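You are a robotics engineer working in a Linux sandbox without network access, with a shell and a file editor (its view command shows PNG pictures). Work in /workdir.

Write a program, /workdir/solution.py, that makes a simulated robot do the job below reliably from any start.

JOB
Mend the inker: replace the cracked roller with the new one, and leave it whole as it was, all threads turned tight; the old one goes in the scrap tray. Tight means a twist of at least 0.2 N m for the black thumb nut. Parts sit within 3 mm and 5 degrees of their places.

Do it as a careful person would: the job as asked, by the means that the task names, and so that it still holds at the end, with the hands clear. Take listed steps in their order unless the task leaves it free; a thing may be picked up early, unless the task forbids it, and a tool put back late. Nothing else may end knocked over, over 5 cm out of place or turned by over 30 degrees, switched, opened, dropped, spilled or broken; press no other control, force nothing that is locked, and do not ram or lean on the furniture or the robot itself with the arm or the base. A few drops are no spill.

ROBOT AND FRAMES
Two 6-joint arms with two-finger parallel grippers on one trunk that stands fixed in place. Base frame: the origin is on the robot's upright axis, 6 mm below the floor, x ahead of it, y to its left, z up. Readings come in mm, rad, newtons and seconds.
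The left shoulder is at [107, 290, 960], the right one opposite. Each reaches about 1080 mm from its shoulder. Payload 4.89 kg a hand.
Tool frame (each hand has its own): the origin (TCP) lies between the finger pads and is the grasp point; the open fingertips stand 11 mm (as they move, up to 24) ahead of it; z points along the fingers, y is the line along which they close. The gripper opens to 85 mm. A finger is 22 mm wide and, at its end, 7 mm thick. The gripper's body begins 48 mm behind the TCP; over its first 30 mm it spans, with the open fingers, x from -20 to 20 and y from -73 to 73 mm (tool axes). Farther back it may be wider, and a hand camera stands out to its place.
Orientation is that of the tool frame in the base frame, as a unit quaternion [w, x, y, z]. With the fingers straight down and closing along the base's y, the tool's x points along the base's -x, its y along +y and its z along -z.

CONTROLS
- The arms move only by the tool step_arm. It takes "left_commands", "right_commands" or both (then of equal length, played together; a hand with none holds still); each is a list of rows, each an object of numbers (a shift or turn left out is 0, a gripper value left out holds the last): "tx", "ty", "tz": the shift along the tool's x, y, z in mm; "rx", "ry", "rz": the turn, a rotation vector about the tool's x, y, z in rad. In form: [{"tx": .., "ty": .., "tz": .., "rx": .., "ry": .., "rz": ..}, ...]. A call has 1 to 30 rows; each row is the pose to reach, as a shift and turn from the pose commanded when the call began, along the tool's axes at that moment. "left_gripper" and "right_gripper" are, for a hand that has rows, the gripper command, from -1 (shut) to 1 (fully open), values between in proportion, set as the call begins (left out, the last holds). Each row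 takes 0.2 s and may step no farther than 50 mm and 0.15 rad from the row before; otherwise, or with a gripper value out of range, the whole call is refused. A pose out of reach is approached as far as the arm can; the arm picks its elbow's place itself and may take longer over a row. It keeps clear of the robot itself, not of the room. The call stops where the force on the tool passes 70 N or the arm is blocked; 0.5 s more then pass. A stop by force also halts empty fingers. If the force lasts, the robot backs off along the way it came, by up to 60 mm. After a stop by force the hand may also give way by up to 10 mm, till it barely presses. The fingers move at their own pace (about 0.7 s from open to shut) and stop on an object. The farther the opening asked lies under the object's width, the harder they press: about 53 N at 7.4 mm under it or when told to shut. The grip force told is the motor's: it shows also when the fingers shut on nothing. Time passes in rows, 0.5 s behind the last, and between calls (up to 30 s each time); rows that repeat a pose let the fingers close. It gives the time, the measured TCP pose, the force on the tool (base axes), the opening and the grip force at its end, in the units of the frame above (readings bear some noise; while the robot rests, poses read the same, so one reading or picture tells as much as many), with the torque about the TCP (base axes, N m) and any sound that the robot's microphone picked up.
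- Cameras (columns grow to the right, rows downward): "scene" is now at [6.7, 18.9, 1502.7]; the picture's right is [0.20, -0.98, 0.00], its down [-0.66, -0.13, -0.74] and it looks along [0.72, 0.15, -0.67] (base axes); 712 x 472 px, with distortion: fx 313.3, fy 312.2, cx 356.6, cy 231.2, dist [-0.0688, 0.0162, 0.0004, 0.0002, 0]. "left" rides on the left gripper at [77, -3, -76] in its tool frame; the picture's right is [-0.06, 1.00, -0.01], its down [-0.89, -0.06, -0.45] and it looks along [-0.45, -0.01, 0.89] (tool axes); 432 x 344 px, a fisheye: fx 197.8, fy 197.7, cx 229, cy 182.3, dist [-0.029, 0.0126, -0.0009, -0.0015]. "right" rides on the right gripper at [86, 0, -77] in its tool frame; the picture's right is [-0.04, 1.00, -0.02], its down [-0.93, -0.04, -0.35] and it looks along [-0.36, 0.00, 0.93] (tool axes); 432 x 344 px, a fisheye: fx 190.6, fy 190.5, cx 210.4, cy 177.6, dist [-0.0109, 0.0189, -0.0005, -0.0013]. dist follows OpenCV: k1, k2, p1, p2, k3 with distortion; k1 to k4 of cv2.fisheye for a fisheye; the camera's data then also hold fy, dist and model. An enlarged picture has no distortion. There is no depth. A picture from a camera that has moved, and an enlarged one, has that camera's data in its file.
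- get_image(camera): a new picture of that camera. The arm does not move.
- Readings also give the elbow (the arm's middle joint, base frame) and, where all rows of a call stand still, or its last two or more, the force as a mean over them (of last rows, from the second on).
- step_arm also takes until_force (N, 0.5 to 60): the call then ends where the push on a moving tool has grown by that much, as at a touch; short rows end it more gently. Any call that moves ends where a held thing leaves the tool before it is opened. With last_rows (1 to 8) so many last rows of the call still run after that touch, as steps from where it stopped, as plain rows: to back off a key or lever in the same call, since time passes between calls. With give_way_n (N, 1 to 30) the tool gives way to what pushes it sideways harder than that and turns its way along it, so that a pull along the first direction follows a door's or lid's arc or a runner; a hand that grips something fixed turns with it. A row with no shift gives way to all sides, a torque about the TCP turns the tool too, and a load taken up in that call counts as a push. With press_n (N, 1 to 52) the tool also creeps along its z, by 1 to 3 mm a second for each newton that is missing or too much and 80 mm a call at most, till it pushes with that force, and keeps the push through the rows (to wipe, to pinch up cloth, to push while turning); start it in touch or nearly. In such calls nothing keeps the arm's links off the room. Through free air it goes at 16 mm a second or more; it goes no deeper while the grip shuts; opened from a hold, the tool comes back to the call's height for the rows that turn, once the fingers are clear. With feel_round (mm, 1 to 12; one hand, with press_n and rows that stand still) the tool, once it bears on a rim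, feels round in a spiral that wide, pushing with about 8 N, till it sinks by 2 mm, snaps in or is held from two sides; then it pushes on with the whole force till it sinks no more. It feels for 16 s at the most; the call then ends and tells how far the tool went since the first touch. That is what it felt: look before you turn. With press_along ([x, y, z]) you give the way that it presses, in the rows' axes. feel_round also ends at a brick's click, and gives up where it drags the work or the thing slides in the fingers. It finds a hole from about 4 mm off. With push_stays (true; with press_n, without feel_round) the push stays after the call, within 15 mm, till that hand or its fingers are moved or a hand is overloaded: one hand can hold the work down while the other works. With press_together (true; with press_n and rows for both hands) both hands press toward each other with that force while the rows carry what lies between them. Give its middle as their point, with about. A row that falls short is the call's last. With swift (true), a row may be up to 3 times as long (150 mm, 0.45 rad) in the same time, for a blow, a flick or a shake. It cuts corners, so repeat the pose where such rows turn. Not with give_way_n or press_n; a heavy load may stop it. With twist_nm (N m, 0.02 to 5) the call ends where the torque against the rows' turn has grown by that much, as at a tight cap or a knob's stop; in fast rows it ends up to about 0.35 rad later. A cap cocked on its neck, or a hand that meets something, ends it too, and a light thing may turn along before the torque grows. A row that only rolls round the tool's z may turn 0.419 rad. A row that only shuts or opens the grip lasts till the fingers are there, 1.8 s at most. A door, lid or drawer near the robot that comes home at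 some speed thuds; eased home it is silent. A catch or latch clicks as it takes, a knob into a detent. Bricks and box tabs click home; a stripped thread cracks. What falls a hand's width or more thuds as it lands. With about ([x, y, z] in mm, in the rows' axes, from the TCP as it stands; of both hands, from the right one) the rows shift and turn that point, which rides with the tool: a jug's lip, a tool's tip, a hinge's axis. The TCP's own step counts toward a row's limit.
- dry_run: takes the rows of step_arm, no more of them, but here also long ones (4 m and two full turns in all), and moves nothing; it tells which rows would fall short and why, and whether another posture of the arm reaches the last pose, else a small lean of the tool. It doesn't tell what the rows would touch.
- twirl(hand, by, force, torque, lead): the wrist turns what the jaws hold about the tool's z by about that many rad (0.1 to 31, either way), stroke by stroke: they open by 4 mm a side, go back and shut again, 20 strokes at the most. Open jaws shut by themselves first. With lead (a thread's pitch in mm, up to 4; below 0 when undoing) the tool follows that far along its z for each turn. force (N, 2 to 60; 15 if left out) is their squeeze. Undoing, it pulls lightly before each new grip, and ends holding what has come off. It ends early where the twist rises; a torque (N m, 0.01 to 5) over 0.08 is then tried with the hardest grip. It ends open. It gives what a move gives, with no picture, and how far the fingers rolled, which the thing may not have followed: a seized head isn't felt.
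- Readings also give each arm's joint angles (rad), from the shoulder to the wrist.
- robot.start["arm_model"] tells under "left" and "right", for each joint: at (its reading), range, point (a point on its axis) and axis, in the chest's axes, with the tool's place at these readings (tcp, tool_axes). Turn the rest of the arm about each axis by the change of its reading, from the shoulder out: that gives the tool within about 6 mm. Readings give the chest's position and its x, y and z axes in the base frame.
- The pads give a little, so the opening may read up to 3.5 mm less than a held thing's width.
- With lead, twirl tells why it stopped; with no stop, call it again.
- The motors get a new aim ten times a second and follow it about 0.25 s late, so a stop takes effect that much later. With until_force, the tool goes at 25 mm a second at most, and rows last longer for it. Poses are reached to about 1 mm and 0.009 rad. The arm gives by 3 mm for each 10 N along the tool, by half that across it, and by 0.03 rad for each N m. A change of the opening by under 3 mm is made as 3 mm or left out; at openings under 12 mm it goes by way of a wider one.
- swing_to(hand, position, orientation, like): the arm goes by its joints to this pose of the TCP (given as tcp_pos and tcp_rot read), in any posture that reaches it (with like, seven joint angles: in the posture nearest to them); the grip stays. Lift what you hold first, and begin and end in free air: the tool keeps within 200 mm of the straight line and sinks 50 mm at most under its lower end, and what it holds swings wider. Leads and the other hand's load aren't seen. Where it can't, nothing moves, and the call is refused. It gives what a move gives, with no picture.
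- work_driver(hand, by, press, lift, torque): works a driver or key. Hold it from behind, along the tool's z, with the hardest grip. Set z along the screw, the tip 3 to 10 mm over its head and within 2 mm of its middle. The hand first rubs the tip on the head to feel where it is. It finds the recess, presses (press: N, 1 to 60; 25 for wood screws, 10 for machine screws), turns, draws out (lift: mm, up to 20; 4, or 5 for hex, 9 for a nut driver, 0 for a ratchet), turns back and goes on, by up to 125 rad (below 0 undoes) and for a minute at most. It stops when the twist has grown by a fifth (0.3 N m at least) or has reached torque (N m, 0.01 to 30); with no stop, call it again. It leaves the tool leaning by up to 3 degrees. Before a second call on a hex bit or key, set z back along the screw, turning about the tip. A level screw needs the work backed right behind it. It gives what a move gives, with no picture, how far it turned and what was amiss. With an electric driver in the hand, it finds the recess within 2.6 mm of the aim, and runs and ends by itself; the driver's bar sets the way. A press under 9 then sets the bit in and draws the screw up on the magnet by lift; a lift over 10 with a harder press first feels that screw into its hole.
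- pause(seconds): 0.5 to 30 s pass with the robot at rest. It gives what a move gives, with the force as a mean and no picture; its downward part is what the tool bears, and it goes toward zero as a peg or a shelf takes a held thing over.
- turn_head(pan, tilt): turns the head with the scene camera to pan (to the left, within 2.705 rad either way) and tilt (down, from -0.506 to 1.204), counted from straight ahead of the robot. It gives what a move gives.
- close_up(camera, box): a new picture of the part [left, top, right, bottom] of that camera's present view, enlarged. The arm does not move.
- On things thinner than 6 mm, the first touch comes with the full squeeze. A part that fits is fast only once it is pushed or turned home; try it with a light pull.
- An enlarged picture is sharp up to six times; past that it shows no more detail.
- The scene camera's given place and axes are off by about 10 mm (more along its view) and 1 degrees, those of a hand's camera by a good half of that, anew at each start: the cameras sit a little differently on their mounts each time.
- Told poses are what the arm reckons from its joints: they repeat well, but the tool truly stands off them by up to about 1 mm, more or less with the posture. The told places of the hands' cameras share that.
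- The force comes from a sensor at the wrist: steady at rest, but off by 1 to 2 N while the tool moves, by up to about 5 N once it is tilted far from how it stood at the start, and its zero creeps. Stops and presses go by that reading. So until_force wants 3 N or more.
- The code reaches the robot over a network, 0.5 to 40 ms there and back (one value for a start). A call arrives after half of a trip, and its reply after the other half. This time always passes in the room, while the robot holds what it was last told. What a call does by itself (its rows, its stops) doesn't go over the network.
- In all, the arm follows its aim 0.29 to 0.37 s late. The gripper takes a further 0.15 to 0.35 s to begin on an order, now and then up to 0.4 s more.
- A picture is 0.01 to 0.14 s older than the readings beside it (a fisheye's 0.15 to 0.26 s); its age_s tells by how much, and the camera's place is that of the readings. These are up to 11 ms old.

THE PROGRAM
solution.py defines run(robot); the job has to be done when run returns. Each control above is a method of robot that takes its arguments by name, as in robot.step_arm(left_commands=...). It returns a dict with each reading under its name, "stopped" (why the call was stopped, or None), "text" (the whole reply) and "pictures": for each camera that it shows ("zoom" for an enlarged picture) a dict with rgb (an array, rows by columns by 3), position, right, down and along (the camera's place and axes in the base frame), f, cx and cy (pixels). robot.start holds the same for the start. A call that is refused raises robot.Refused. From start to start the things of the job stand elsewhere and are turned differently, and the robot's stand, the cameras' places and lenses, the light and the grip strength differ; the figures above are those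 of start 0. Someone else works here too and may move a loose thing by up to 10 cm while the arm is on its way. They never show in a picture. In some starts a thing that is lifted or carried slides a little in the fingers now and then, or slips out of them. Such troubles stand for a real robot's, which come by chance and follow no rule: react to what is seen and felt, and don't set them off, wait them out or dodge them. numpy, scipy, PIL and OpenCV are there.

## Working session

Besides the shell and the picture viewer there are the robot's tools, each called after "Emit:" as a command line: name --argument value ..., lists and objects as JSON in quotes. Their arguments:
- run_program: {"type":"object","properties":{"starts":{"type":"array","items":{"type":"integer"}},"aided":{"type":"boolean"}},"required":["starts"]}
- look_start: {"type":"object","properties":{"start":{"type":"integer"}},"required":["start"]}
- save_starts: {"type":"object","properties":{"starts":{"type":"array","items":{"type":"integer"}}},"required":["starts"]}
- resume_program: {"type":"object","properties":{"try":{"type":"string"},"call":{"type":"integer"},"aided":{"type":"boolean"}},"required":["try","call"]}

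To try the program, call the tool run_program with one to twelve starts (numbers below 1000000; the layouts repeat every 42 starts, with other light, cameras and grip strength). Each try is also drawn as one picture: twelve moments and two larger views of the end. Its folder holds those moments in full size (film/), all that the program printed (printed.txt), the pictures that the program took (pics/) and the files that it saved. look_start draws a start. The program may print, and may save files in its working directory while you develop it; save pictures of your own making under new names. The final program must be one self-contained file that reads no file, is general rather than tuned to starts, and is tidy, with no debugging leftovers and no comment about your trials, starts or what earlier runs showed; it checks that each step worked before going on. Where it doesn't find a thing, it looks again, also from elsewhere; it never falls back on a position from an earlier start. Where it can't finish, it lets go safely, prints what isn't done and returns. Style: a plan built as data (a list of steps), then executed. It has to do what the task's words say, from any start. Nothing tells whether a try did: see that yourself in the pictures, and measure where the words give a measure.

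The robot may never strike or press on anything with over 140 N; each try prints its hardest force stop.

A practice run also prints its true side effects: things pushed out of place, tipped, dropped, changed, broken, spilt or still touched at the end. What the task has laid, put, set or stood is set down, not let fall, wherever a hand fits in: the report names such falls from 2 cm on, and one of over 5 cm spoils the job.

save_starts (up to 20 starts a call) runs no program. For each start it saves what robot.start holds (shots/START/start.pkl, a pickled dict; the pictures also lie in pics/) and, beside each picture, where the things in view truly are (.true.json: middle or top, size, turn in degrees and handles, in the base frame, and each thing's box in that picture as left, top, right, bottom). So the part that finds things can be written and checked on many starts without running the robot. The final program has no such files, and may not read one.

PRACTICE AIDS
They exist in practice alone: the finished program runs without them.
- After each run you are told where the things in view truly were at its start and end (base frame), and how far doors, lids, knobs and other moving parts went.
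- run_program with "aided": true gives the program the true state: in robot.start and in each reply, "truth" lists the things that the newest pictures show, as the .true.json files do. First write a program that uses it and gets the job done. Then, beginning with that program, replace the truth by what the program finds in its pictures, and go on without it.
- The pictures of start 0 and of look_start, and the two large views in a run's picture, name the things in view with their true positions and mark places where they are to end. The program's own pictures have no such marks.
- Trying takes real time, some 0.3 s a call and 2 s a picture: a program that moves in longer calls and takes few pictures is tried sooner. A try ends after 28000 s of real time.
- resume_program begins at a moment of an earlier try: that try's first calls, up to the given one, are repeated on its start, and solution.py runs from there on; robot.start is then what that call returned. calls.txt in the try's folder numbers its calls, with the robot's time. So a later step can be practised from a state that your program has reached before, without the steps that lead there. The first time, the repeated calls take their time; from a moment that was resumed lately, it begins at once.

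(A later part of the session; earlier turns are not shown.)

```bash
cd /workdir && ls && ls dev src && wc -l src/* && cat dev/build.sh
```

```text
dev
pics
runs
shots
solution.py
src
src_bak13
src_bak19
start0
tab.py
dev:
X.pkl
base.py
build.sh
collect.py
d_frame.py
d_rest.py
d_roller.py
dbg.py
dimfit.py
dimfit2.py
dims.json
dims.py
ed.py
ev.sh
lg.sh
lib.py
main_survey.py
mont.py
plan_test.py
reach.py
t1.py
t2.py
t3.py
t4.py
t5.py
t6.py
t7.py
t8.py
t9.py
x_drop.py
x_exp.py
x_flip.py
x_torque.py

src:
10_geometry.py
20_shapes.py
30_arm.py
40_vision.py
50_parts.py
60_bench.py
70_job.py
  103 src/10_geometry.py
  153 src/20_shapes.py
  134 src/30_arm.py
  389 src/40_vision.py
  173 src/50_parts.py
  478 src/60_bench.py
  445 src/70_job.py
 1875 total
#!/bin/bash
# dev/build.sh [final | extra files...]
cd /workdir
if [ "$1" = final ]; then cat src/*.py | grep -v '#DBG$' > solution.py; else cat src/*.py dev/dbg.py "$@" > solution.py; fi
python3 -m pyflakes solution.py 2>/dev/null; python3 -c "import ast;ast.parse(open('solution.py').read())"; wc -l solution.py
```

```bash
cd /workdir && cat src/70_job.py
```

```text
# ---------------------------------------------------------------- choosing hand and grasp

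# How a part goes from where it is to a spot: the tool's pose is the part's pose @ spin @ grasp.
Choice = namedtuple("Choice", "cost spot spin")


def sweep(bench, arm, nut, grasp, pose):
    """The longest stroke round a nut on its stud: its cost, its first spin and its angle, anticlockwise."""
    tools = [pose @ spin @ grasp for spin in nut.spins]
    things, count = bench.things(nut), len(tools)
    costs = np.array([bench.crowding(arm, tool, nut.gape, things) + IMPOSSIBLE * (arm.posture(raised(tool, 20))[0] < 2) for tool in tools])
    runs = [(costs.take(range(first, first + steps + 1), mode="wrap").max() + 0.7 * count / steps, first, steps)
            for first in range(count) for steps in range(6, count)]
    cost, first, steps = min(runs)
    return cost + 2 * (grasp[2, 2] > -0.999), nut.spins[first], 2 * np.pi * steps / count


def choose_spin(bench, arm, part, grasp, spots, limit=IMPOSSIBLE, roll=0.0):
    """The best of these spots for the part in this grasp, and how the hand is turned round the part there."""
    best, things = Choice(limit, None, None), bench.things(part)
    for spot in spots:
        if spot.cost >= best.cost or arm.posture(placed(DOWN, spot.pose[:3, 3]))[0] < -250:
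            continue
        if isinstance(part, Nut) and spot.holder is bench.frame:
            cost, spin, angle = sweep(bench, arm, part, grasp, spot.pose)
            return Choice(cost, spot, spin @ turn(z=angle / 2)) if cost < limit else best
        options = []
        for spin in part.spins:
            tool = spot.pose @ spin @ grasp
            options.append((spot.cost + 5 * (1 + tool[2, 2]) + 0.08 * abs(arm.posture(tool)[1] - roll), spin))
        for cost, spin in sorted(options, key=lambda option: option[0]):
            if cost >= best.cost:
                break
            (over, near, tool), worst = part.approach(spot.pose @ spin @ grasp), 0.0
            for pose, opening in ((tool, part.gape), (tool, 2 * part.half), (near, part.gape),
                                  (raised(tool, spot.depth + 8), 2 * part.half), (None, part.gape)):
                if cost + worst < best.cost:
                    worst = max(worst, bench.crowding(arm, arm.within_reach(over) if pose is None else pose, opening, things))
            if cost + worst < best.cost:
                best = Choice(cost + worst, spot, spin)
    return best


def choose_grasp(bench, part, spots):
    """The hand, the grasp and the spin for taking the part so that it can go to one of these spots."""
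    best, source = (IMPOSSIBLE, None, None, None), [part.spot._replace(pose=part.pose, cost=0.0)]
    for cost, grasp in sorted(part.grasps(), key=lambda pair: pair[0]):
        for arm in bench.arms.values():
            start = choose_spin(bench, arm, part, grasp, source, best[0] - cost) if cost < best[0] else None
            if start and start.spot:
                end = choose_spin(bench, arm, part, grasp, spots, best[0] - cost - start.cost)
                if end.spot:
                    best = cost + start.cost + end.cost, arm, grasp, start.spin
    debug("  choice", round(best[0], 2), best[1] and (best[1].name, motion(best[2] @ DOWN), np.degrees(rotvec(best[3]))))  #DBG
    return best


def choose_way(bench, part, place):
    """The grasp for taking the part to its place, or first aside if it is overturned or hard to reach."""
    ways = []
    for part.cramped in (False, True) if part.stray else (False,):
        choice = choose_grasp(bench, part, bench.spots(part, "aside" if part.lie or part.cramped else place))
        ways.append((choice[0] + (10 if part.lie else 4) * part.cramped, part.cramped, choice))
    _, part.cramped, choice = min(ways)
    return choice


def choose_drag(bench, part):
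    """How shut fingertips, set on a wedged part, can draw it into the open: the cost, the hand and its two poses."""
    things, outside = bench.things(part), apply(part.pose, part.hull_points())
    lifted = np.c_[outside[:, :2], np.maximum(outside[:, 2], outside[:, 2].min() + 5)]

    def freedom(way):
        passage = np.vstack([lifted + share * way for share in np.linspace(0.2, 1, 6)])
        free = min(bench.table.distance(passage)[0].min(), *[thing.distance(passage).min() for thing in things], 3)
        apart = min(bench.table.distance(lifted + way)[0].min(), bench.frame.distance(lifted + way).min(), 70)
        return 20 * free + apart + 2 * min(bench.table.room(part.pose[None, :3, 3] + way)[0], 40) - 0.2 * np.linalg.norm(way)

    way = max((np.r_[xy, 0] for length in (35, 60, 100) for xy in circle(length, 24)), key=freedom)
    column = part.pose[:3, 3] + np.arange(40, 0, -0.5)[:, None] * UP
    top, options = column[np.argmax(part.distance(column) < 1)], []
    for arm, bearing, lean, roll in product(bench.arms.values(), np.arange(-3, 3.1, 0.5), (0, 0.3, 0.55, 0.8), (0, *both(1.57), 3.14)):
        tool = placed(bench.frame.pose, top) @ turn(z=bearing) @ turn(y=-lean) @ DOWN @ turn(z=roll)
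        tips = apply(tool, hand_points(0)[0])
        tool = shift(*top - tips[tips[:, 2] < tips[:, 2].min() + 0.5].mean(axis=0)) @ tool
        poses = [tool, tool @ shift(z=-40), shift(*way) @ tool]
        options.append((lean + sum(bench.crowding(arm, pose, 0, things) for pose in poses), arm, tool, poses[2]))
    best = min(options, key=lambda option: option[0])  #DBG
    debug("  drag", best[0], best[1].name, way, top, best[2][:3, 2])  #DBG
    return min(options, key=lambda option: option[0])


def choose_meeting(bench, giver, taker, bridge, hold):
    """Where two hands, slanting in from either side, pass the bridge: the cost, its pose and the taker's grasp."""
    best, spots, things = (IMPOSSIBLE, None, None), bench.free_spots(bridge), bench.things(bridge)
    given = inverse(hold)
    for cost, grasp in bridge.grasps(list(product((0, 30, -30, 45), (*both(28), *both(45))))):
        a, b = given[:3, 2], grasp[:3, 2]
        apart = abs((given @ shift(z=24) - grasp @ shift(z=24))[1, 3])
        if a @ b < -0.6 or apart < 48:
            continue
        cost = cost / 4 + 4 * max(0.0, -a @ b) + choose_spin(bench, taker, bridge, grasp, spots).cost
        for spot, height, yaw in product(spots[:4], (170, 270, 380), (0.0, 0.35, -0.35)):
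            if cost + height / 200 < best[0]:
                upright, _ = Rotation.align_vectors([-UP, [0, -giver.side, 0]], [unit(a + b), unit(a - b)])
                pose = placed(turn(z=yaw) @ turn(*upright.as_rotvec()), spot.pose[:3, 3] + height * UP)
                crowding = bench.crowding(giver, pose @ given, bridge.gape, things, apply(hold, bridge.hull_points()))
                crowding += bench.crowding(giver, pose @ given @ shift(z=-80), bridge.gape, things)
                crowding += sum(bench.crowding(taker, pose @ grasp @ shift(z=z), bridge.gape, things) for z in (0, -80))
                total = cost + height / 200 + abs(yaw) + abs(pose[1, 3]) / 200 + crowding
                best = min(best, (total, pose, grasp), key=lambda option: option[0])
    debug("  meeting", best[0], best[1] is not None and (motion(best[1]), motion(best[2] @ DOWN)))  #DBG
    return best


# ---------------------------------------------------------------- the work

ATTEMPTS, TOO_CROWDED, LONGEST_THREAD = 8, 60.0, 70.0
FIRM_TWIST, LEAST_TWIST = 0.36, 0.26  # N m: what is aimed at, and what will do where the pads slip


class Fitter:
    """Moves the parts. While a hand carries one, hold is the part's pose in that hand."""

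    def __init__(self, bench):
        self.bench, self.arm, self.grasp, self.hold = bench, None, None, None

    def bring(self, name, place):
        """Move a part to a place. After a mishap, see how things stand and go on from there."""
        part, failed_puts = self.bench.parts[name], 0
        for attempt in range(ATTEMPTS):
            try:
                if attempt:
                    self.recover(part)
                    if self.hold is None and self.bench.lies_in(part, place):
                        return
                if self.hold is not None and (part.lie or part.cramped or failed_puts >= 2):
                    self.regrip(part)
                while self.hold is None:
                    failed_puts = 0
                    self.take(part, place)
                    if part.lie or part.cramped:
                        self.regrip(part)
                failed_puts += 1
                self.put(part, place)
                return
            except Trouble as trouble:
                print(f"Mishap: {trouble}.")
                debug("MISHAP", _CALLS[0], trouble)  #DBG
                debug_save(f"m{_CALLS[0]}", debug_state(self.bench))  #DBG
        raise Trouble(f"the {name} could not be moved")

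    def recover(self, part):
        """Unless the hand still carries the part, draw the hand back and find the part again."""
        arm = self.arm
        if arm:
            arm.rest()
            if self.hold is not None and part.fills(arm):
                return
            if self.hold is not None:
                part.pose, self.hold = placed(part.spot.pose, arm.pose[:3, 3]), None
            self.arm = None
            arm.grip(part.gape)
            back = arm.aim @ shift(z=-20)
            arm.travel(arm.within_reach(back), arm.within_reach(raised(back, 30)), pace=15)
        self.bench.find(part)

    def regrip(self, part):
        """Set the part aside, to take it anew. One that was turned is looked at from two sides."""
        lie = part.lie
        self.put(part, "aside")
        if lie and not part.lie:
            self.bench.find(part)
            if part.lie:
                raise Trouble(f"the {part.name} is still overturned")

    def threaded(self, part, spot):
        return isinstance(part, Nut) and spot.holder is self.bench.frame

    def take(self, part, place):
        bench = self.bench
        cost, arm, grasp, spin = choose_way(bench, part, place)
        if part.stray and cost > TOO_CROWDED / 2 and self.drag(part, min(cost / 2, TOO_CROWDED)):
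            raise Trouble(f"the {part.name} had to be drawn clear")
        if cost > TOO_CROWDED:
            raise Trouble(f"no hand has room to move the {part.name}")
        self.arm, self.grasp = arm, grasp
        bench.go(arm, arm.within_reach(part.approach(part.pose @ spin @ grasp)[0]), part.gape)
        if not bench.confirm(arm, part):
            raise Trouble(f"the {part.name} is not where it was")
        sag = 0.7 * (arm.pose - arm.aim)[:3, 3]
        _, near, tool = part.approach(shift(*-sag) @ part.pose @ spin @ grasp)
        if arm.feel(6, (near, 10), (between(near, tool, 0.8), 5), (tool, 2.5)):
            bench.blocked.append(tool)
            raise Trouble(f"the fingers met something on their way to the {part.name}")
        if self.threaded(part, part.spot):
            self.unscrew(part)
        else:
            arm.grip(0)
        if not part.fills(arm):
            raise Trouble(f"the fingers missed the {part.name}")
        start = between(arm.aim, shift(*-sag) @ arm.pose, 0.7)
        free = raised(start, part.spot.depth + 6) if part.spot.holder else part.approach(start)[1]
        if arm.feel(25, (raised(start, 2), 2), (free, 10), (arm.within_reach(raised(free, 12)), 10)):
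            arm.feel(40, (start, 5))
            raise Trouble(f"the {part.name} did not come up")
        self.hold = inverse(grasp)

    def drag(self, part, limit):
        """Slide a part that can't be gripped where it lies; tells whether a hand had room for that."""
        cost, arm, start, end = choose_drag(self.bench, part)
        if cost < limit:
            self.arm = arm
            self.bench.go(arm, start @ shift(z=-40), 0)
            if arm.feel(5, (raised(start, 4), 8), (raised(start, -5), 1.2)) and gap(arm.pose, start)[0] < 6:
                arm.rise(-2.0)
                arm.feel(25, (at_height(end, arm.aim[2, 3]), 4))
            arm.travel(arm.within_reach(raised(arm.aim @ shift(z=-20), 15)), pace=15)
            self.arm = None
        return cost < limit

    def hand_over(self, bridge):
        """The other hand takes the overturned bridge by its upper face."""
        bench, giver = self.bench, self.arm
        taker, = (arm for arm in bench.arms.values() if arm is not giver)
        righted = copy(bridge)
        righted.settle(bench.frame.pose)
        cost, pose, grasp = choose_meeting(bench, giver, taker, righted, self.hold)
        if cost > TOO_CROWDED:
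            raise Trouble("the hands have no room to right the bridge")
        bench.go(giver, pose @ inverse(self.hold), None, bridge, self.hold)
        self.hold, _ = bench.sight(giver, bridge, self.hold, Spot(pose, None, 0.0))
        tool = giver.pose @ self.hold @ grasp
        taker.travel(*bench.route(taker, tool @ shift(z=-80), righted.gape), opening=righted.gape)
        if not taker.feel(6, (tool, 10)):
            taker.grip(0)
        if righted.fills(taker):
            self.arm, self.hold = taker, inverse(grasp)
        leaver, gape = (giver, bridge.gape) if self.arm is taker else (taker, righted.gape)
        if self.arm is taker:
            bridge.settle(righted.pose)
        leaver.grip(gape)
        leaver.travel(leaver.aim @ shift(z=-80), pace=15)
        if bridge.lie:
            raise Trouble("the other hand missed the bridge")

    def put(self, part, place):
        if isinstance(part, Bridge) and part.lie:
            self.hand_over(part)
        arm, bench = self.arm, self.bench
        spot, goal, tool = self.present(part, place)
        slack = spot.depth - 3 if self.threaded(part, spot) else 2.5 if spot.holder in (bench.frame, bench.rack) else 6
        if self.lower(part, tool, spot, slack) > slack:
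            bench.blocked.append(tool)
            arm.feel(25, (at_height(arm.aim, tool[2, 3] + spot.depth + 12), 10))
            raise Trouble(f"the {part.name} does not go down")
        hold, self.hold = self.hold, None
        part.spot = spot
        part.settle(goal)
        if self.threaded(part, spot):
            self.screw_down(part, hold)
        over, near, _ = part.approach(arm.aim)
        arm.grip(part.gape)
        arm.travel(near, arm.within_reach(over), pace=15)
        self.arm, part.stray, part.cramped = None, False, False
        if not bench.confirm(arm, part) or spot.holder and not bench.lies_in(part, place):
            raise Trouble(f"the {part.name} did not stay in its place")

    def present(self, part, place):
        """Carry the part over a spot in this place. Gives the spot, and the part's and the tool's pose there."""
        arm, bench = self.arm, self.bench
        for _ in range(4):
            roll = arm.posture(arm.aim)[1]
            cost, spot, spin = choose_spin(bench, arm, part, inverse(self.hold), bench.spots(part, place), roll=roll)
            if cost > TOO_CROWDED:
                break
            hover = raised(spot.pose @ spin @ inverse(self.hold), spot.depth + (28 if self.threaded(part, spot) else 20))
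            bench.go(arm, arm.within_reach(hover), None, part, self.hold)
            before = self.hold
            self.hold, goal = bench.sight(arm, part, before, spot)
            if spot.holder is bench.tray and not bench.confirm_tray(arm):
                bench.go(arm, arm.within_reach(raised(hover, 220)), None, part, self.hold)
                bench.find_tray([bench.look(arm.name), bench.look("scene")])
            elif close(before, self.hold, 5, 0.06):
                return spot, goal, goal @ spin @ inverse(self.hold)
        raise Trouble(f"the hand finds no room for the {part.name}")

    def lower(self, part, tool, spot, slack):
        """Go straight down toward this pose, letting the seat guide the part; tells how far above it the hand ends."""
        arm, seat = self.arm, tool[2, 3]
        arm.travel(raised(tool, spot.depth + 7), pace=10)
        if spot.holder is self.bench.frame:
            self.line_up(part, tool)
        for force in (6, 9, 13, 18) if spot.holder in (self.bench.frame, self.bench.rack) else (5,):
            stages = [(spot.depth - 5, 1.5)] if spot.holder is self.bench.frame else []
            legs = [(at_height(arm.aim, seat + z), pace) for z, pace in [*stages, (4, 10), (-7, 1.2)] if seat + z < arm.aim[2, 3]]
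            touched = arm.feel(force, *legs)
            debug("  lowered", touched, (arm.pose - tool)[:3, 3])  #DBG
            if not touched or arm.pose[2, 3] - seat < slack:
                break
        if not part.fills(arm):
            raise Trouble(f"the {part.name} left the hand")
        return arm.pose[2, 3] - seat

    def line_up(self, part, tool):
        """Sink a little at a time, till the readings put the part's ends right over their places."""
        arm, ends = self.arm, apply(self.hold, part.hull_points())
        for _ in range(3):
            debug("  line up", np.abs(apply(arm.pose, ends) - apply(tool, ends))[:, :2].max())  #DBG
            if np.abs(apply(arm.pose, ends) - apply(tool, ends))[:, :2].max() < 0.5:
                break
            correction = inverse(arm.pose) @ at_height(tool, arm.pose[2, 3])
            arm.travel(raised(arm.aim @ nudge(0.6 * motion(correction)), -1.4))

    # The thumb nuts

    def angle_to(self, hold, pose):
        """How far the hand has to turn round a nut, within the wrist's range, to give it this pose's heading."""
        arm = self.arm
        angle = rotvec(inverse(arm.aim @ hold) @ pose)[2]
        roll = arm.posture(arm.aim)[1] - arm.posture(pose @ inverse(hold))[1]
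        return angle + 2 * np.pi * np.round((roll - angle) / (2 * np.pi))

    def is_held_down(self):
        """Try the nut with a light pull."""
        arm = self.arm
        height = arm.pose[2, 3]
        arm.rise(3.0, rows=3)
        debug("  pull", arm.pose[2, 3] - height, arm.force)  #DBG
        return arm.pose[2, 3] - height < 1.2

    def unscrew(self, nut):
        arm, hold, turned = self.arm, inverse(self.grasp), 0.0
        _, spin, stroke = sweep(self.bench, arm, nut, self.grasp, nut.pose)
        while turned < LONGEST_THREAD:
            arm.grip(0)
            if not nut.fills(arm):
                return
            angle, nut.tight = self.angle_to(hold, nut.pose @ spin @ turn(z=stroke)), False
            arm.screw(hold, angle, PITCH * angle / (2 * np.pi))
            if not self.is_held_down():
                nut.spot = nut.spot._replace(depth=nut.spot.depth - (arm.pose @ hold - nut.pose)[2, 3])
                return
            turned += angle
            nut.thread = max(nut.thread, turned)
            arm.rise(-3.0)
            arm.screw(hold, -stroke, opening=nut.gape - 6)
        raise Trouble(f"the {nut.name} does not come off")

    def screw_down(self, nut, carried):
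        """Start the thread, spin the nut down as far as it is known to run free, and tighten it."""
        arm, hold, light = self.arm, inverse(self.grasp), self.arm.opening - 2.4

        def spin_on(hold, angle):
            arm.rise(-1.0)
            arm.screw(hold, -angle, -PITCH * angle / (2 * np.pi))
            return angle

        def reach_back(opening):
            angle = self.angle_to(hold, nut.pose @ spin @ turn(z=stroke))
            arm.screw(hold, angle, (nut.pose - arm.aim @ hold)[2, 3] + 2, opening=nut.gape - 6)
            zero = arm.twist(hold)
            arm.grip(opening)
            if abs(arm.opening - light - 2.4) > 2.6:
                raise Trouble(f"the {nut.name} is not on its stud")
            return zero

        turned = spin_on(carried, -self.angle_to(carried, nut.pose @ sweep(self.bench, arm, nut, inverse(carried), nut.pose)[1]))
        arm.grip(nut.gape - 6)
        arm.travel(placed(levelled(arm.aim @ carried), nut.pose[:3, 3] + 2 * UP) @ self.grasp)
        _, spin, stroke = sweep(self.bench, arm, nut, self.grasp, nut.pose)
        while turned < nut.thread - 2.5:
            reach_back(light)
            turned += spin_on(hold, min(stroke, nut.thread - 1.2 - turned))
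        while turned < LONGEST_THREAD and not nut.tight:
            nut.tight = self.tighten(hold, stroke, reach_back(0))
            turned += stroke
        if not nut.tight:
            raise Trouble(f"the {nut.name} does not get tight")

    def tighten(self, hold, stroke, zero):
        """Turn on step by step, feeling the twist after each; tells whether the nut got tight."""
        twists = [0.0]
        while stroke > 0.03:
            step = min(stroke, np.clip((FIRM_TWIST - max(twists)) / 2, 0.04, 0.17))
            self.arm.screw(hold, -step, -PITCH * step / (2 * np.pi), pace=0.09)
            stroke -= step
            twists.append(self.arm.twist(hold) - zero)
            if twists[-1] > FIRM_TWIST or sum(twist > LEAST_TWIST for twist in twists) >= 4:
                debug("  twist", len(twists), np.array(twists[-10:]))  #DBG
                return True
        return False

    def withdraw(self, name):
        """Set down what a hand may still carry, and take the hands clear."""
        part = self.bench.parts.get(name)
        for _ in range(2):
            with suppress(Trouble):
                if self.hold is not None:
                    self.put(part, "aside")
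        with suppress(Trouble):
            if self.hold is not None:
                self.arm.feel(5, (at_height(self.arm.aim, self.bench.frame.pose[2, 3]), 10))
        with suppress(Trouble):
            if self.arm:
                self.arm.grip(part.gape)
                self.arm.travel(self.arm.within_reach(self.arm.aim @ shift(z=-40)), pace=15)
        with suppress(Trouble):
            if self.bench.table:
                self.bench.park(*self.bench.arms.values())


# Each step takes a part to a place: aside (rack or table), the scrap tray or its seat in the inker.
PLAN = [
    ("left nut", "aside"),
    ("right nut", "aside"),
    ("bridge", "aside"),
    ("cream roller", "aside"),
    ("copper roller", "aside"),
    ("cracked roller", "tray"),
    ("new roller", "inker"),
    ("copper roller", "inker"),
    ("cream roller", "inker"),
    ("bridge", "inker"),
    ("left nut", "inker"),
    ("right nut", "inker"),
]


def run(robot):
    robot = Spy(robot)  #DBG
    bench = Bench(robot)
    fitter, steps = Fitter(bench), list(PLAN)
    try:
        bench.survey()
        while steps:
            debug_step(bench, *steps[0])  #DBG
            fitter.bring(*steps[0])
            steps.pop(0)
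        print("The inker is mended.")
    except Trouble as trouble:
        print(f"Stopped: {trouble}. Not done:", "; ".join(f"{name} to {place}" for name, place in steps))
    fitter.withdraw(steps[0][0] if steps else None)
```

```bash
cd /workdir && cat src/60_bench.py
```

```text
# ---------------------------------------------------------------- what is known of the bench

WORK_HEIGHT = 740.0  # only where the first search begins; the cameras measure the table
HAND_MOUNT = (5, 5, 5, 0.008, 0.008, 0.008, 0)
HEAD_MOUNT = (10, 10, 15, 0.02, 0.02, 0.02, 0)


class Bench:
    """The robot, its cameras and where everything stands."""

    def __init__(self, robot):
        self.robot = robot
        self.arms = {name: Arm(robot, name) for name in HANDS}
        self.mounts = {name: Placed(None, np.eye(4)) for name in (*HANDS, "scene")}
        self.first = {name: View(robot.start["pictures"][name], mount) for name, mount in self.mounts.items()}
        self.wide = {name: View(robot.start["pictures"][name], mount) for name, mount in self.mounts.items()}
        self.lenses = {name: inverse(arm.pose) @ self.wide[name].told for name, arm in self.arms.items()}
        self.frame = self.rack = self.tray = self.table = None
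        self.parts, self.seats = {}, {}
        self.lookouts, self.first_places, self.blocked = [], [], []

    # Pictures

    def look(self, camera, points=None):
        """A camera's whole picture, or an enlarged one of these points."""
        wide = self.wide[camera]
        if camera in HANDS:
            self.arms[camera].rest()
            wide.told = self.arms[camera].pose @ self.lenses[camera]
        if points is None:
            view = View(self.robot.get_image(camera=camera)["pictures"][camera], wide.mount)
            wide.told = view.told
        else:
            pixels = wide.project(points)
            low = pixels.min(axis=0).clip(0, wide.size - 40)
            high = pixels.max(axis=0).clip(low + 40, wide.size)
            view = View(self.robot.close_up(camera=camera, box=[int(v) for v in (*low, *high)])["pictures"]["zoom"], wide.mount)
        debug_look(self, camera, view)  #DBG
        return view

    def fingers(self, arm):
        return [Placed(pads_body(arm.opening), arm.pose), Placed(knuckles_body(arm.opening), arm.pose)]

    def things(self, without=None):
        """All things of the job but this part."""
        parts = [part for name, part in self.parts.items() if not without or name != without.name]
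        return [thing for thing in (self.frame, self.rack, self.tray) if thing] + parts

    def home(self, arm):
        return shift(520, 600 * arm.side, 1230) @ DOWN

    def face(self, point):
        self.robot.turn_head(pan=float(np.arctan2(point[1], point[0])), tilt=0.75)
        self.robot.pause(seconds=0.5)
        return self.look("scene")

    # The first survey

    def survey(self):
        """Find the inker, the rack, the tray and the other things, and calibrate the cameras on the way."""
        for arm in self.arms.values():
            arm.travel(self.home(arm), opening=85)
        inker, overview, closer = self.spot()
        views, sights = [self.first[name] for name in HANDS], []
        self.lookouts.append(("scene", None, overview))
        for name, arm in self.arms.items():
            views.append(self.look(name))
            sights += self.calibrate(arm)
            self.measure(arm, inker, sights)
            self.look_round(arm, inker)
        self.register(closer, inker)
        self.furnish(inker)
        self.find_rack(overview, (closer, [inker], []))
        self.first_places = [Placed(part.body, part.pose, part.scale) for part in self.parts.values()]
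        self.table = Table(self.frame.pose)
        self.find_tray([overview, *[view for _, _, view in self.lookouts[1::2]]])
        self.table.carve([view for _, _, view in self.lookouts] + views, self.things(), self.rack, self.tray)
        debug_survey(self, overview)  #DBG

    def spot(self):
        """The inker as the head sees it, with the pictures that show it."""
        for pan in (0.0, 0.3, -0.3):
            likeness, pose = spot_inker(self.face([np.cos(pan), np.sin(pan)]), WORK_HEIGHT)
            overview = self.face(pose[:3, 3])
            inker = Placed(self.whole_inker(), pose)
            closer = self.look("scene", apply(pose, block(both(70), both(190), (-20, 220))))
            results = []
            for scale in (0.91, 0.97, 1.03, 1.09):
                inker.scale = scale
                poses = search(closer, inker, [pose @ turn(z=a) for a in (-0.06, 0, 0.06)], grid((40, 24, 0), 4), 4, keep=1)
                score = best_fit(closer, inker, poses, (10, 10, 0, 0.01, 0.01, 0.05, 0.03), widths=(8, 4, 2, 1.5))
                results.append((score, levelled(inker.pose), inker.scale))
            score, inker.pose, inker.scale = max(results, key=lambda r: r[0])
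            debug("spot", likeness, [r[0] for r in results], inker.pose[:3, 3], inker.scale)  #DBG
            if likeness > 0.5 and score > 0.5:
                return inker, overview, closer
        raise Trouble("the inker is not to be seen")

    @staticmethod
    def assembly(frame):
        """The parts where they sit in the whole inker."""
        scale, foot, parts = frame.scale, STACK_FOOT, []
        for name, radius in (("cracked roller", 22.0), ("copper roller", 17.85), ("cream roller", 14.1)):
            parts.append(Roller(name, radius, frame.at(z=foot + radius), scale))
            foot += 2 * radius
        parts.append(Bridge("bridge", frame.at(z=FRAME_TOP + BRIDGE_HALF), scale))
        return parts + [Nut(f"{side} nut", frame.at(y=SIDE[side] * STUD_Y, z=BRIDGE_TOP + NUT_HALF), scale) for side in HANDS]

    def whole_inker(self):
        frame = Placed(frame_body(), np.eye(4))
        return Body(*frame.body.solids, *[apply(part.pose, part.body.solids[0]) for part in self.assembly(frame)])

    def calibrate(self, arm):
        """Find where the hand's camera really sits, by the fingers that it sees."""
        mount, sights = self.mounts[arm.name], []
        for opening in (30, 85):
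            arm.grip(opening)
            view = self.look(arm.name, apply(arm.pose, block(both(22), both(opening / 2 + 20), (-30, 35))))
            pads, knuckles = self.fingers(arm)
            sights.append((view, [pads], [knuckles]))
        results = []
        for pose in search(view, pads, [pads.pose], grid((18, 18, 18), 1.5), 1.5, [knuckles], keep=3):
            mount.pose = shift(*view.told[:3, :3].T @ (pads.pose - pose)[:3, 3])
            fit(sights, {mount: HAND_MOUNT})
            results.append((sum(support(v, things[0], others) for v, things, others in sights), mount.pose))
        mount.pose = max(results, key=lambda r: r[0])[1]
        debug("fingers", arm.name, [r[0] for r in results], motion(mount.pose) * [1, 1, 1, 57, 57, 57])  #DBG
        return sights

    def measure(self, arm, inker, sights):
        """Fit the inker and the hand's camera to views from two sides."""
        for number, bearing in enumerate((0.15, 0.9)):
            arm.travel(arm.within_reach(inker.at(z=100) @ turn(z=-arm.side * bearing) @ turn(y=-0.62) @ DOWN @ shift(-80, 0, -250)))
            view = self.look(arm.name, apply(inker.matrix, block(both(65), both(135), (0, 200))))
            if number == 0:
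                across = grid((70, 50, 0), 4) @ arm.pose[:3, :3].T
                poses = search(view, inker, [shift(*d * arm.pose[:3, 2]) @ inker.pose for d in range(-40, 41, 16)], across, 4, keep=3)
                best_fit(view, inker, poses, (10, 10, 10, 0, 0, 0.03, 0), self.fingers(arm), (8, 4, 2))
            sights.append((view, [inker], self.fingers(arm)))
        fit(sights, {inker: (10, 10, 10, 0, 0, 0.03, 0.03), **{self.mounts[name]: HAND_MOUNT for name in HANDS}}, (8, 5, 3, 2, 1.2))
        scores = [support(view, inker, others) for view, _, others in sights[-2:]]
        debug("measure", arm.name, scores, inker.pose[:3, 3], np.degrees(heading(inker.pose)), inker.scale, motion(self.mounts[arm.name].pose) * [1, 1, 1, 57, 57, 57])  #DBG
        if min(scores) < 0.4:
            raise Trouble("the hand's camera does not confirm the inker")

    def look_round(self, arm, inker):
        """Take pictures of the table before and behind the inker, to compare later ones with."""
        before = arm.within_reach(inker.pose @ shift(-150, 230 * arm.side, 400) @ DOWN)
        turned = [arm.within_reach(inker.pose @ shift(15, 40 * arm.side, 275) @ turn(z=a) @ DOWN) for a in np.arange(-3, 3.1, 0.2)]
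        behind = max((tool for tool in turned if abs(arm.posture(tool)[1]) < ROLL_LIMIT - 0.1), key=lambda tool: tool[0, 0])
        for tool in (before, behind):
            arm.travel(tool)
            self.lookouts.append((arm.name, tool, self.look(arm.name)))
        arm.travel(before, self.home(arm))

    def register(self, view, inker):
        """Correct the head's camera so that it sees the inker where the hands do."""
        seen = search(view, inker, [inker.pose], grid((90, 60, 0), 3), 3, keep=1)[0]
        view.mount.pose = view.mount.pose @ shift(*view.pose[:3, :3].T @ (inker.pose - seen)[:3, 3])
        fit([(view, [inker], [])], {view.mount: (20, 20, 30, 0.02, 0.02, 0.02, 0)}, (10, 6, 3, 1.5))

    def furnish(self, inker):
        self.frame = Placed(frame_body(), inker.pose, inker.scale)
        self.parts = {part.name: part for part in self.assembly(self.frame)}
        self.seats = {name: inverse(self.frame.pose) @ part.pose for name, part in self.parts.items()}
        self.seats["new roller"] = self.seats["cracked roller"]
        for part in self.parts.values():
            part.spot, = self.spots(part, "inker")

    def find_rack(self, overview, inker_sight):
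        """The rack is searched for round the blue roller that it carries."""
        scale = self.frame.scale
        red, green, blue = np.moveaxis(overview.tone, 2, 0)
        blueness = blue - 0.7 * red - 0.3 * green
        spots = apply(self.frame.at(z=RACK_SEAT_Z), grid((250, 600, 0), 6))

        def mean_at(points):
            return sample(blueness, overview.project(spots[:, None] + scale * points @ self.frame.pose[:3, :3].T)).mean(axis=1)

        along = np.linspace(-55, 55, 9)
        contrast = mean_at(block((-14, 0, 14), along, (0,))) - np.maximum(*[mean_at(block((x,), along, (0,))) for x in both(50)])
        roller = Roller("new roller", 22.0, placed(self.frame.pose, spots[contrast.argmax()]), scale)
        view = self.look("scene", apply(roller.pose, block((-250, 170), both(170), (-35, 10))))
        rack = Placed(rack_body(), at_height(roller.pose, self.frame.pose[2, 3]), scale)
        poses = search(view, rack, [rack.pose @ turn(z=a) for a in np.arange(-0.2, 0.21, 0.04)], grid((160, 120, 0), 4), 4)
        score = best_fit(view, rack, poses, (5, 5, 0, 0, 0, 0.03, 0), [roller])
        fit([inker_sight, (view, [rack], [roller])], {view.mount: HEAD_MOUNT, rack: (5, 5, 0, 0, 0, 0.02, 0)}, (3, 1.5))
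        poses = search(view, roller, [placed(rack.pose, roller.pose[:3, 3])], grid((20, 20, 0), 2), 2, [rack], keep=2)
        found = best_fit(view, roller, poses, roller.loose, [rack])
        debug("rack", contrast.max(), score, found, rack.pose[:3, 3], np.degrees(heading(rack.pose)), roller.pose[:3, 3], motion(view.mount.pose) * [1, 1, 1, 57, 57, 57])  #DBG
        if min(score, found) < 0.35:
            raise Trouble("the rack with the new roller is not to be seen")
        self.rack, self.parts[roller.name] = rack, roller
        roller.spot = min(self.rack_spots(roller), key=lambda spot: gap(spot.pose, roller.pose))

    def find_tray(self, views):
        pose, width, length = red_rectangle(self.table, views, [self.frame, self.rack, *self.parts.values()])
        if pose is None:
            raise Trouble("the scrap tray is not to be seen")
        self.tray, self.tray_size = Placed(tray_body(width, length), pose), np.array([width, length])

    # Looking at the parts

    def nearby(self, part):
        return [thing for thing in self.things(part) if thing.distance(part.extent(part.pose)).min() < 120]

    def confirm(self, arm, part):
        """Look at a part that lies before the hand and correct its pose; tells whether it is there."""
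        view = self.look(arm.name, part.extent(part.pose, 16))
        others, believed = self.fingers(arm) + self.nearby(part), part.pose
        poses = [believed, *search(view, part, [believed], grid((12, 12, 0), 1), 1, others, keep=2)]
        score = best_fit(view, part, poses, part.loose, others, judge=certainty)
        debug("  confirm", part.name, round(score, 2), motion(inverse(believed) @ part.pose) * [1, 1, 1, 57, 57, 57], part.pose[:3, 3], debug_truth(part.name, part.pose[:3, 3]))  #DBG
        debug_view(view, [part], others, f"{part.name} {score:.2f}")  #DBG
        there = score > 0.7 * part.sure
        if not there:
            part.pose = believed
        return there

    def confirm_tray(self, arm):
        """Whether the hand's camera sees red all over the place where the tray is taken to be."""
        view = self.look(arm.name)
        floor = Placed(Body(self.tray.body.solids[0]), self.tray.pose)
        shown = covered(view, [floor]) & ~covered(view, [*self.fingers(arm), *self.parts.values()], 4)
        share = np.sum(red_pixels(view, 0.16)[shown]) / max(shown.sum(), 1)
        debug("  tray red", round(share, 2), shown.sum(), self.tray.pose[:3, 3], debug_truth("tray"))  #DBG
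        debug_view(view, [self.tray], self.fingers(arm), f"tray {share:.2f}")  #DBG
        return share > 0.8

    def sight(self, arm, part, hold, spot):
        """How the part lies in the hand, and where the same picture shows its spot."""
        goal = spot.pose
        for reach, tilt, step in ((14, 0.3, 1), (44, 0.9, 2)):
            part.pose = arm.pose @ hold
            view = self.look(arm.name, np.vstack([part.extent(pose, reach) for pose in (part.pose, raised(goal, spot.depth))]))
            if not part.fills(arm):
                raise Trouble(f"the {part.name} left the hand")
            fingers = self.fingers(arm)
            tilts = [arm.pose @ placed(turn(y=a) @ hold, hold[:3, 3]) for a in np.arange(-tilt, tilt + 0.01, 0.05)]
            offsets = grid((reach, 0, 10 * step), step) @ arm.pose[:3, :3].T
            poses = [arm.pose @ hold, *search(view, part, tilts, offsets, step, fingers, keep=2 * step)]
            score = best_fit(view, part, poses, part.gripped, fingers, judge=certainty)
            debug("  in hand", part.name, round(score, 2), motion(inverse(arm.pose @ hold) @ part.pose) * [1, 1, 1, 57, 57, 57], part.pose[:3, 3], debug_truth(part.name, part.pose[:3, 3]))  #DBG
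            debug_view(view, [part], fingers, f"held {score:.2f}")  #DBG
            if score > part.sure - 0.05:
                break
        if score < 0.3:
            raise Trouble(f"the {part.name} is not to be seen in the hand")
        if spot.holder in (self.frame, self.rack):
            holder = Placed(spot.holder.body, spot.holder.pose, spot.holder.scale)
            fit([(view, [holder], [*fingers, *self.parts.values()])], {holder: (1.5, 1.5, 0.5, 0, 0, 0.004, 0)})
            goal = holder.pose @ inverse(spot.holder.pose) @ goal
            debug("  holder", round(support(view, holder, [*fingers, *self.parts.values()]), 2), motion(inverse(spot.holder.pose) @ holder.pose) * [1, 1, 1, 57, 57, 57])  #DBG
            debug_view(view, [part, holder], [*fingers, *self.parts.values()], f"held {score:.2f}")  #DBG
        return inverse(arm.pose) @ part.pose, goal

    # Finding a part that was moved or dropped

    def find(self, part):
        """Follow one lead after the other, till a hand's camera is sure of the part."""
        last, results = levelled(part.pose), []
        for point in self.leads(part):
            if all(np.linalg.norm(point - tried) > 30 for _, _, tried in results):
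                results.append((*self.examine(copy(part), placed(last, point)), point))
                if results[-1][0] > part.sure:
                    break
        score, pose, _ = max(results, key=lambda r: r[0])
        if score < 0.7 * part.sure:
            raise Trouble(f"the {part.name} is not to be found")
        part.settle(pose)
        part.spot, part.stray = Spot(part.pose, None, 0.0), True
        for seat in self.seats_for(part):
            x, y, z = (pose - seat.pose)[:3, 3]
            if np.hypot(x, y) < 5 and -5 < z < seat.depth and not part.lie:
                part.spot = seat._replace(depth=seat.depth - z)
        debug("  found", part.name, round(score, 2), pose[:3, 3], np.degrees(rotvec(pose)), part.lie, part.spot.depth, debug_truth(part.name, pose[:3, 3]))  #DBG

    def leads(self, part):
        """Points on which the part may rest: its seats, and what has changed since the first survey."""
        last, table = part.pose[:3, 3], self.frame.pose[2, 3]
        top = self.frame.at(z=BRIDGE_TOP if isinstance(part, Nut) else FRAME_TOP)[2, 3]
        seats = [at_height(seat.pose, top if seat.holder is self.frame else table + 20)[:3, 3] for seat in self.seats_for(part)]
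        seats.sort(key=lambda seat: np.hypot(*(seat - last)[:2]))
        yield from (seat for seat in seats if np.hypot(*(seat - last)[:2]) < 20)
        size = 2 * np.prod(np.ptp(part.hull_points(), axis=0)[:2])
        excused = self.first_places + [other for other in self.parts.values() if other is not part]
        for camera, tool, before in self.lookouts:
            if camera in HANDS:
                self.go(self.arms[camera], tool, 85)
            else:
                self.park(*self.arms.values())
            patches = self.table.changes(before, self.look(camera), excused)
            patches.sort(key=lambda patch: abs(np.log(patch[1] / size)) + np.hypot(*(patch[0] - last)[:2]) / 150)
            debug("  patches", camera, [(p[:2].round(), a) for p, a in patches[:6]], debug_truth(part.name, last))  #DBG
            yield from (middle + 4 * UP for middle, area in patches[:3] if area > 0.04 * size)
        yield from [np.r_[last[:2], table + 4], *seats]

    def viewpoints(self, part, point):
        """Ways to look at this point, the best first: the cost, the hand, its pose and the line of sight."""
        options, things = [], self.things(part)
        for arm, bearing, lean, distance in product(self.arms.values(), (0, -0.7, 0.7, -1.4, 1.4), (0, 0.3, 0.6), (130, 200, 280)):
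            tool = placed(self.frame.pose, point) @ turn(z=bearing) @ turn(y=-lean) @ DOWN @ shift(-50, 0, -distance)
            line = (tool @ self.lenses[arm.name])[:3, 3] - point
            ray = point + np.linspace(0.2, 0.9, 15)[:, None] * line
            hidden = np.minimum(self.frame.distance(ray), self.table.distance(ray)[0]).min() < 8
            options.append((self.crowding(arm, tool, 85, things) + distance / 100 + lean + 4 * hidden, arm, tool, unit(line)))
        return sorted((option for option in options if option[0] < 12), key=lambda option: option[0])

    def examine(self, part, ground):
        """Look for the part round the origin of ground, from two sides; gives the best pose with its certainty."""
        guesses = [(part.rests(ground, lie, part.yaws), grid((60, 60, 0), 3)) for lie in part.lies]
        for seat in self.seats_for(part):
            if np.hypot(*(seat.pose - ground)[:2, 3]) < 45:
                heights = block((0,), (0,), np.arange(0, seat.depth + 5, 2))
                guesses.append(([seat.pose @ turn(x=a) for a in np.arange(-0.3, 0.31, 0.05)], heights))
        middles = np.array([guesses[i][0][0][:3, 3] for i in (0, -1)])
        options, span = self.viewpoints(part, middles.mean(axis=0)), 45 + 0.8 * part.hull_points().max()
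        if not options:
            return 0.0, ground

        def look_from(arm, tool, points):
            self.go(arm, tool, 85)
            return self.look(arm.name, points), [part], self.fingers(arm) + self.things(part)

        _, arm, tool, line = options[0]
        view, _, others = first = look_from(arm, tool, np.vstack([m + block(both(span), both(span), both(20)) for m in middles]))
        poses = [pose for poses, offsets in guesses for pose in search(view, part, poses, offsets, 3, others, keep=3)]
        score = best_fit(view, part, poses, part.astray, others, (8, 4, 2, 1.2), certainty)
        debug("  examine", ground[:3, 3], round(score, 2), part.pose[:3, 3], np.degrees(rotvec(part.pose)))  #DBG
        debug_view(view, [part], others, f"examine {score:.2f}")  #DBG
        if score < 0.5 * part.sure:
            return score, part.pose
        _, arm, tool, _ = min(options, key=lambda option: option[0] + (option[1] is not arm) + 25 * max(option[3] @ line, 0.75))
        return self.weigh(part, [first, look_from(arm, tool, part.extent(part.pose, 25))], ground)

    def weigh(self, part, sights, ground):
        """The certainty and the pose that suits both sights best, and neither floats nor sinks into anything."""
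        def judged(pose, resting):
            part.settle(pose)
            spreads = (*part.loose[:2], 3, *part.loose[3:]) if resting else part.astray
            fit(sights, {part: spreads}, (6, 3, 1.5) if resting else (16, 10, 6, 3, 1.5))
            score = np.mean([certainty(view, part, others) for view, _, others in sights])
            proof = max(sum(np.sum(evidence(view, part, others)[2] - 0.2) for view, _, others in sights), 0.0)
            misfit = max(self.overlap(part), resting * abs((part.pose - pose)[2, 3]))
            debug("   weigh", round(part.lie, 2), round(score, 2), round(proof), round(misfit, 1), part.pose[:3, 3], part.pose[:3, 2])  #DBG
            return proof * np.exp(-(misfit / 5) ** 2) * (1.0 if resting else 0.8), score * np.exp(-(misfit / 6) ** 4), part.pose

        results = [judged(part.pose, False)]
        below = np.linspace(part.pose[:3, 3], at_height(part.pose, self.frame.pose[2, 3])[:3, 3], 400)
        solid = np.min([thing.distance(below) for thing in self.things(part)], axis=0) < 0
        ground = placed(ground, below[solid.argmax() if solid.any() else -1])
        poses = [seat.pose for seat in self.seats_for(part) if gap(seat.pose, part.pose)[0] < 15]
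        for (view, _, others), lie in product(sights, part.lies):
            poses += search(view, part, part.rests(ground, lie, part.yaws), grid((12, 12, 0), 1.5), 2.0, others, keep=1)
        _, score, part.pose = max(results + [judged(pose, True) for pose in poses], key=lambda r: r[0])
        debug_view(view, [part], others, f"second {score:.2f}")  #DBG
        return score, part.pose

    def overlap(self, part):
        """How deep the part, at its pose, would reach into the table or into other things."""
        points = apply(part.matrix, np.vstack([part.body.corners, *[solid.mean(axis=0) for solid in part.body.solids]]))
        depths = [-thing.distance(points).min() for thing in (self.frame, self.rack)] + [self.frame.pose[2, 3] - points[:, 2].min()]
        return max(depths + [-other.distance(part.pose[None, :3, 3])[0] for name, other in self.parts.items() if name != part.name])

    # Places for the parts

    def spots(self, part, place):
        """Where the part can go in this place, the best first."""
        if place == "inker":
            seat = self.seats[part.name]
            return [Spot(self.frame.pose @ seat, self.frame, part.scale * part.free_at - seat[2, 3])]
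        if place == "tray":
            return [Spot(self.tray.at(z=TRAY_FLOOR + part.foot), self.tray, TRAY_RIM - TRAY_FLOOR)]
        if not isinstance(part, Roller):
            return [part.spot] if isinstance(part, Bridge) and part.lie else self.free_spots(part)
        return self.rack_spots(part) + [spot._replace(cost=spot.cost + 3) for spot in self.free_spots(part)]

    def seats_for(self, part):
        return self.spots(part, "inker") + (self.rack_spots(part) if isinstance(part, Roller) else [])

    def lies_in(self, part, place):
        """Whether the part, as last seen, is where it has to end in this place."""
        if place == "tray":
            x, y, z = np.abs(inverse(self.tray.pose) @ part.pose)[:3, 3]
            return x < self.tray_size[0] / 2 and y < self.tray_size[1] / 2 and z < TRAY_FLOOR + part.foot + 8
        if place == "aside":
            return part.spot.holder is self.rack and close(part.pose, part.spot.pose, 9, 0.12)
        distance, angle = gap(part.pose, self.frame.pose @ self.seats[part.name])
        return distance < 3 and (part.tight if isinstance(part, Nut) else angle < 0.06)

    def rack_spots(self, part):
        seats = [self.rack.at(x, 0, RACK_SEAT_Z) for x in RACK_SEATS]
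        return [Spot(seat, self.rack, part.scale * (RACK_TOP + BEARING - RACK_SEAT_Z), 0.1 * rank) for rank, seat in enumerate(seats)
                if all(other.distance(seat[None, :3, 3]) > 25 for name, other in self.parts.items() if name != part.name)]

    def free_spots(self, part):
        """Bare places on the table, near the inker's front and apart from the edge and from other things."""
        offsets = grid((220, 480, 0), 15)
        middles = apply(self.frame.pose, offsets)
        footprint = part.hull_points()[::2] * [1, 1, 0] @ self.frame.pose[:3, :3].T
        points = (middles[:, None] + footprint + 8 * UP).reshape(-1, 3)
        room = np.min([self.table.room(points), *[thing.distance(points) for thing in self.things(part)]], axis=0)
        room = room.reshape(len(middles), -1).min(axis=1)
        handy = (-110, 0.6 * self.seats[part.name][1, 3], 0)
        costs = np.linalg.norm(offsets - handy, axis=1) / 200 + (40 - room).clip(0) / 12
        spots = []
        for _ in range(14):
            best = np.argmin(np.where(room > 15, costs, IMPOSSIBLE))
            if room[best] > 15:
                spots += [Spot(pose, None, 0.0, costs[best]) for pose in part.set_downs(placed(self.frame.pose, middles[best]))]
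            room[np.linalg.norm(offsets - offsets[best], axis=1) < 70] = 0
        # Where the fingers reach below the part, they come to rest before it does.
        return spots + [Spot(raised(spot.pose, 6), None, 0.0, spot.cost + 8) for spot in spots]

    # Room to move

    def crowding(self, arm, tool, opening, things, load=None):
        """What speaks against this tool pose: about 1 for each limit that is just kept."""
        spare, roll, links = arm.posture(tool)
        if spare < 3 or abs(roll) > ROLL_LIMIT:
            return IMPOSSIBLE
        tips, rest = hand_points(opening)
        points = apply(tool, np.vstack([tips, rest] if load is None else [tips, rest, tips, load]))
        near = [thing.distance(points) for thing in things if np.hypot(*(thing.pose - tool)[:2, 3]) < 300]
        room = np.min([points[:, 2] - self.frame.pose[2, 3], *near], axis=0)
        bones = np.linspace(links[:, :3], links[:, 3:6], 8).reshape(-1, 3)
        girth = np.tile(links[:, 6], 8)
        arm_room = (np.minimum(self.frame.distance(bones), bones[:, 2] - self.frame.pose[2, 3]) - girth).min()
        shortfalls = [(12 - spare) / 8, (1.0 - room[:len(tips)].min()) / 0.5, (4 - room[len(tips):].min()) / 2, (20 - arm_room) / 6]
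        clear = np.array([self.table.distance(points).min(axis=1), (self.table.distance(bones) - girth).min(axis=1)])
        hindrance = 4 * np.logaddexp(0, (8 - clear) / 6) + 0.3 * np.logaddexp(0, (50 - clear) / 20)
        failures = sum(close(tool, pose, 6, 0.1) for pose in self.blocked)
        return float(np.exp(np.minimum(shortfalls, 8)).sum() + np.sum(hindrance * [0.8, 0.2]) + 3 * failures)

    def go(self, arm, goal, opening=None, part=None, hold=None):
        """Take the hand, with what it holds, to a pose in free air. The fingers open wider only there."""
        self.park(*[other for other in self.arms.values() if other is not arm])
        if opening is not None and opening < arm.opening + 4:
            arm.travel(*self.route(arm, goal, opening), opening=opening)
        else:
            arm.travel(*self.route(arm, goal, arm.opening, part, hold))
            if opening:
                arm.grip(opening)

    def park(self, *arms):
        for arm in arms:
            if gap(arm.pose, self.home(arm))[0] > 20:
                arm.travel(*self.route(arm, self.home(arm), arm.opening))

    def route(self, arm, goal, opening, part=None, hold=None):
        """Up, across and down, no higher than is needed."""
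        if gap(arm.aim, goal)[0] < 25 and gap(arm.aim, goal)[1] < 0.3:
            return [goal]
        load = apply(hold, part.hull_points()) if part else np.zeros((0, 3))
        things = self.things(part) + [Placed(Body(block(both(35), both(112), (0, 200))), self.frame.pose, self.frame.scale)]
        routes = []
        for height in (0, 120, 180, 250, 290, 340, 380):
            level = self.frame.pose[2, 3] + height
            up, down = (arm.within_reach(at_height(p, level)) if p[2, 3] < level else p for p in (arm.aim, goal))
            stops = [up, *self.bypass(arm, up, part), *self.bypass(arm, down, part)[::-1], down]
            across = max(self.crowding(arm, raised(p, -6), opening, things, load) for leg in zip(stops, stops[1:]) for p in arm.way(*leg, 20))
            upright = max(self.crowding(arm, p, opening, things[:-1], load) for p in arm.way(arm.aim, up) + arm.way(goal, down))
            routes.append((across + upright + height / 300, stops))
            if across < 0.2:
                break
        stops = min(routes, key=lambda r: r[0])[1]
        debug("  route", np.array([r[0] for r in routes]))  #DBG
        return [p for p in stops if p is not arm.aim and p is not goal] + [goal]

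    def bypass(self, arm, tool, part):
        """A nut over the inker goes round its end: from the sloping cheeks, it would bounce off the table if it fell."""
        x, y, _ = (np.linalg.inv(self.frame.matrix) @ tool)[:3, 3]
        if not isinstance(part, Nut) or abs(x) > 30 or abs(abs(y) - STUD_Y) > 20:
            return []
        corners = [at_height(self.frame.at(ahead, np.sign(y) * 148), tool[2, 3]) for ahead in (x, -85)]
        return [arm.within_reach(placed(tool, corner[:3, 3])) for corner in corners]
```

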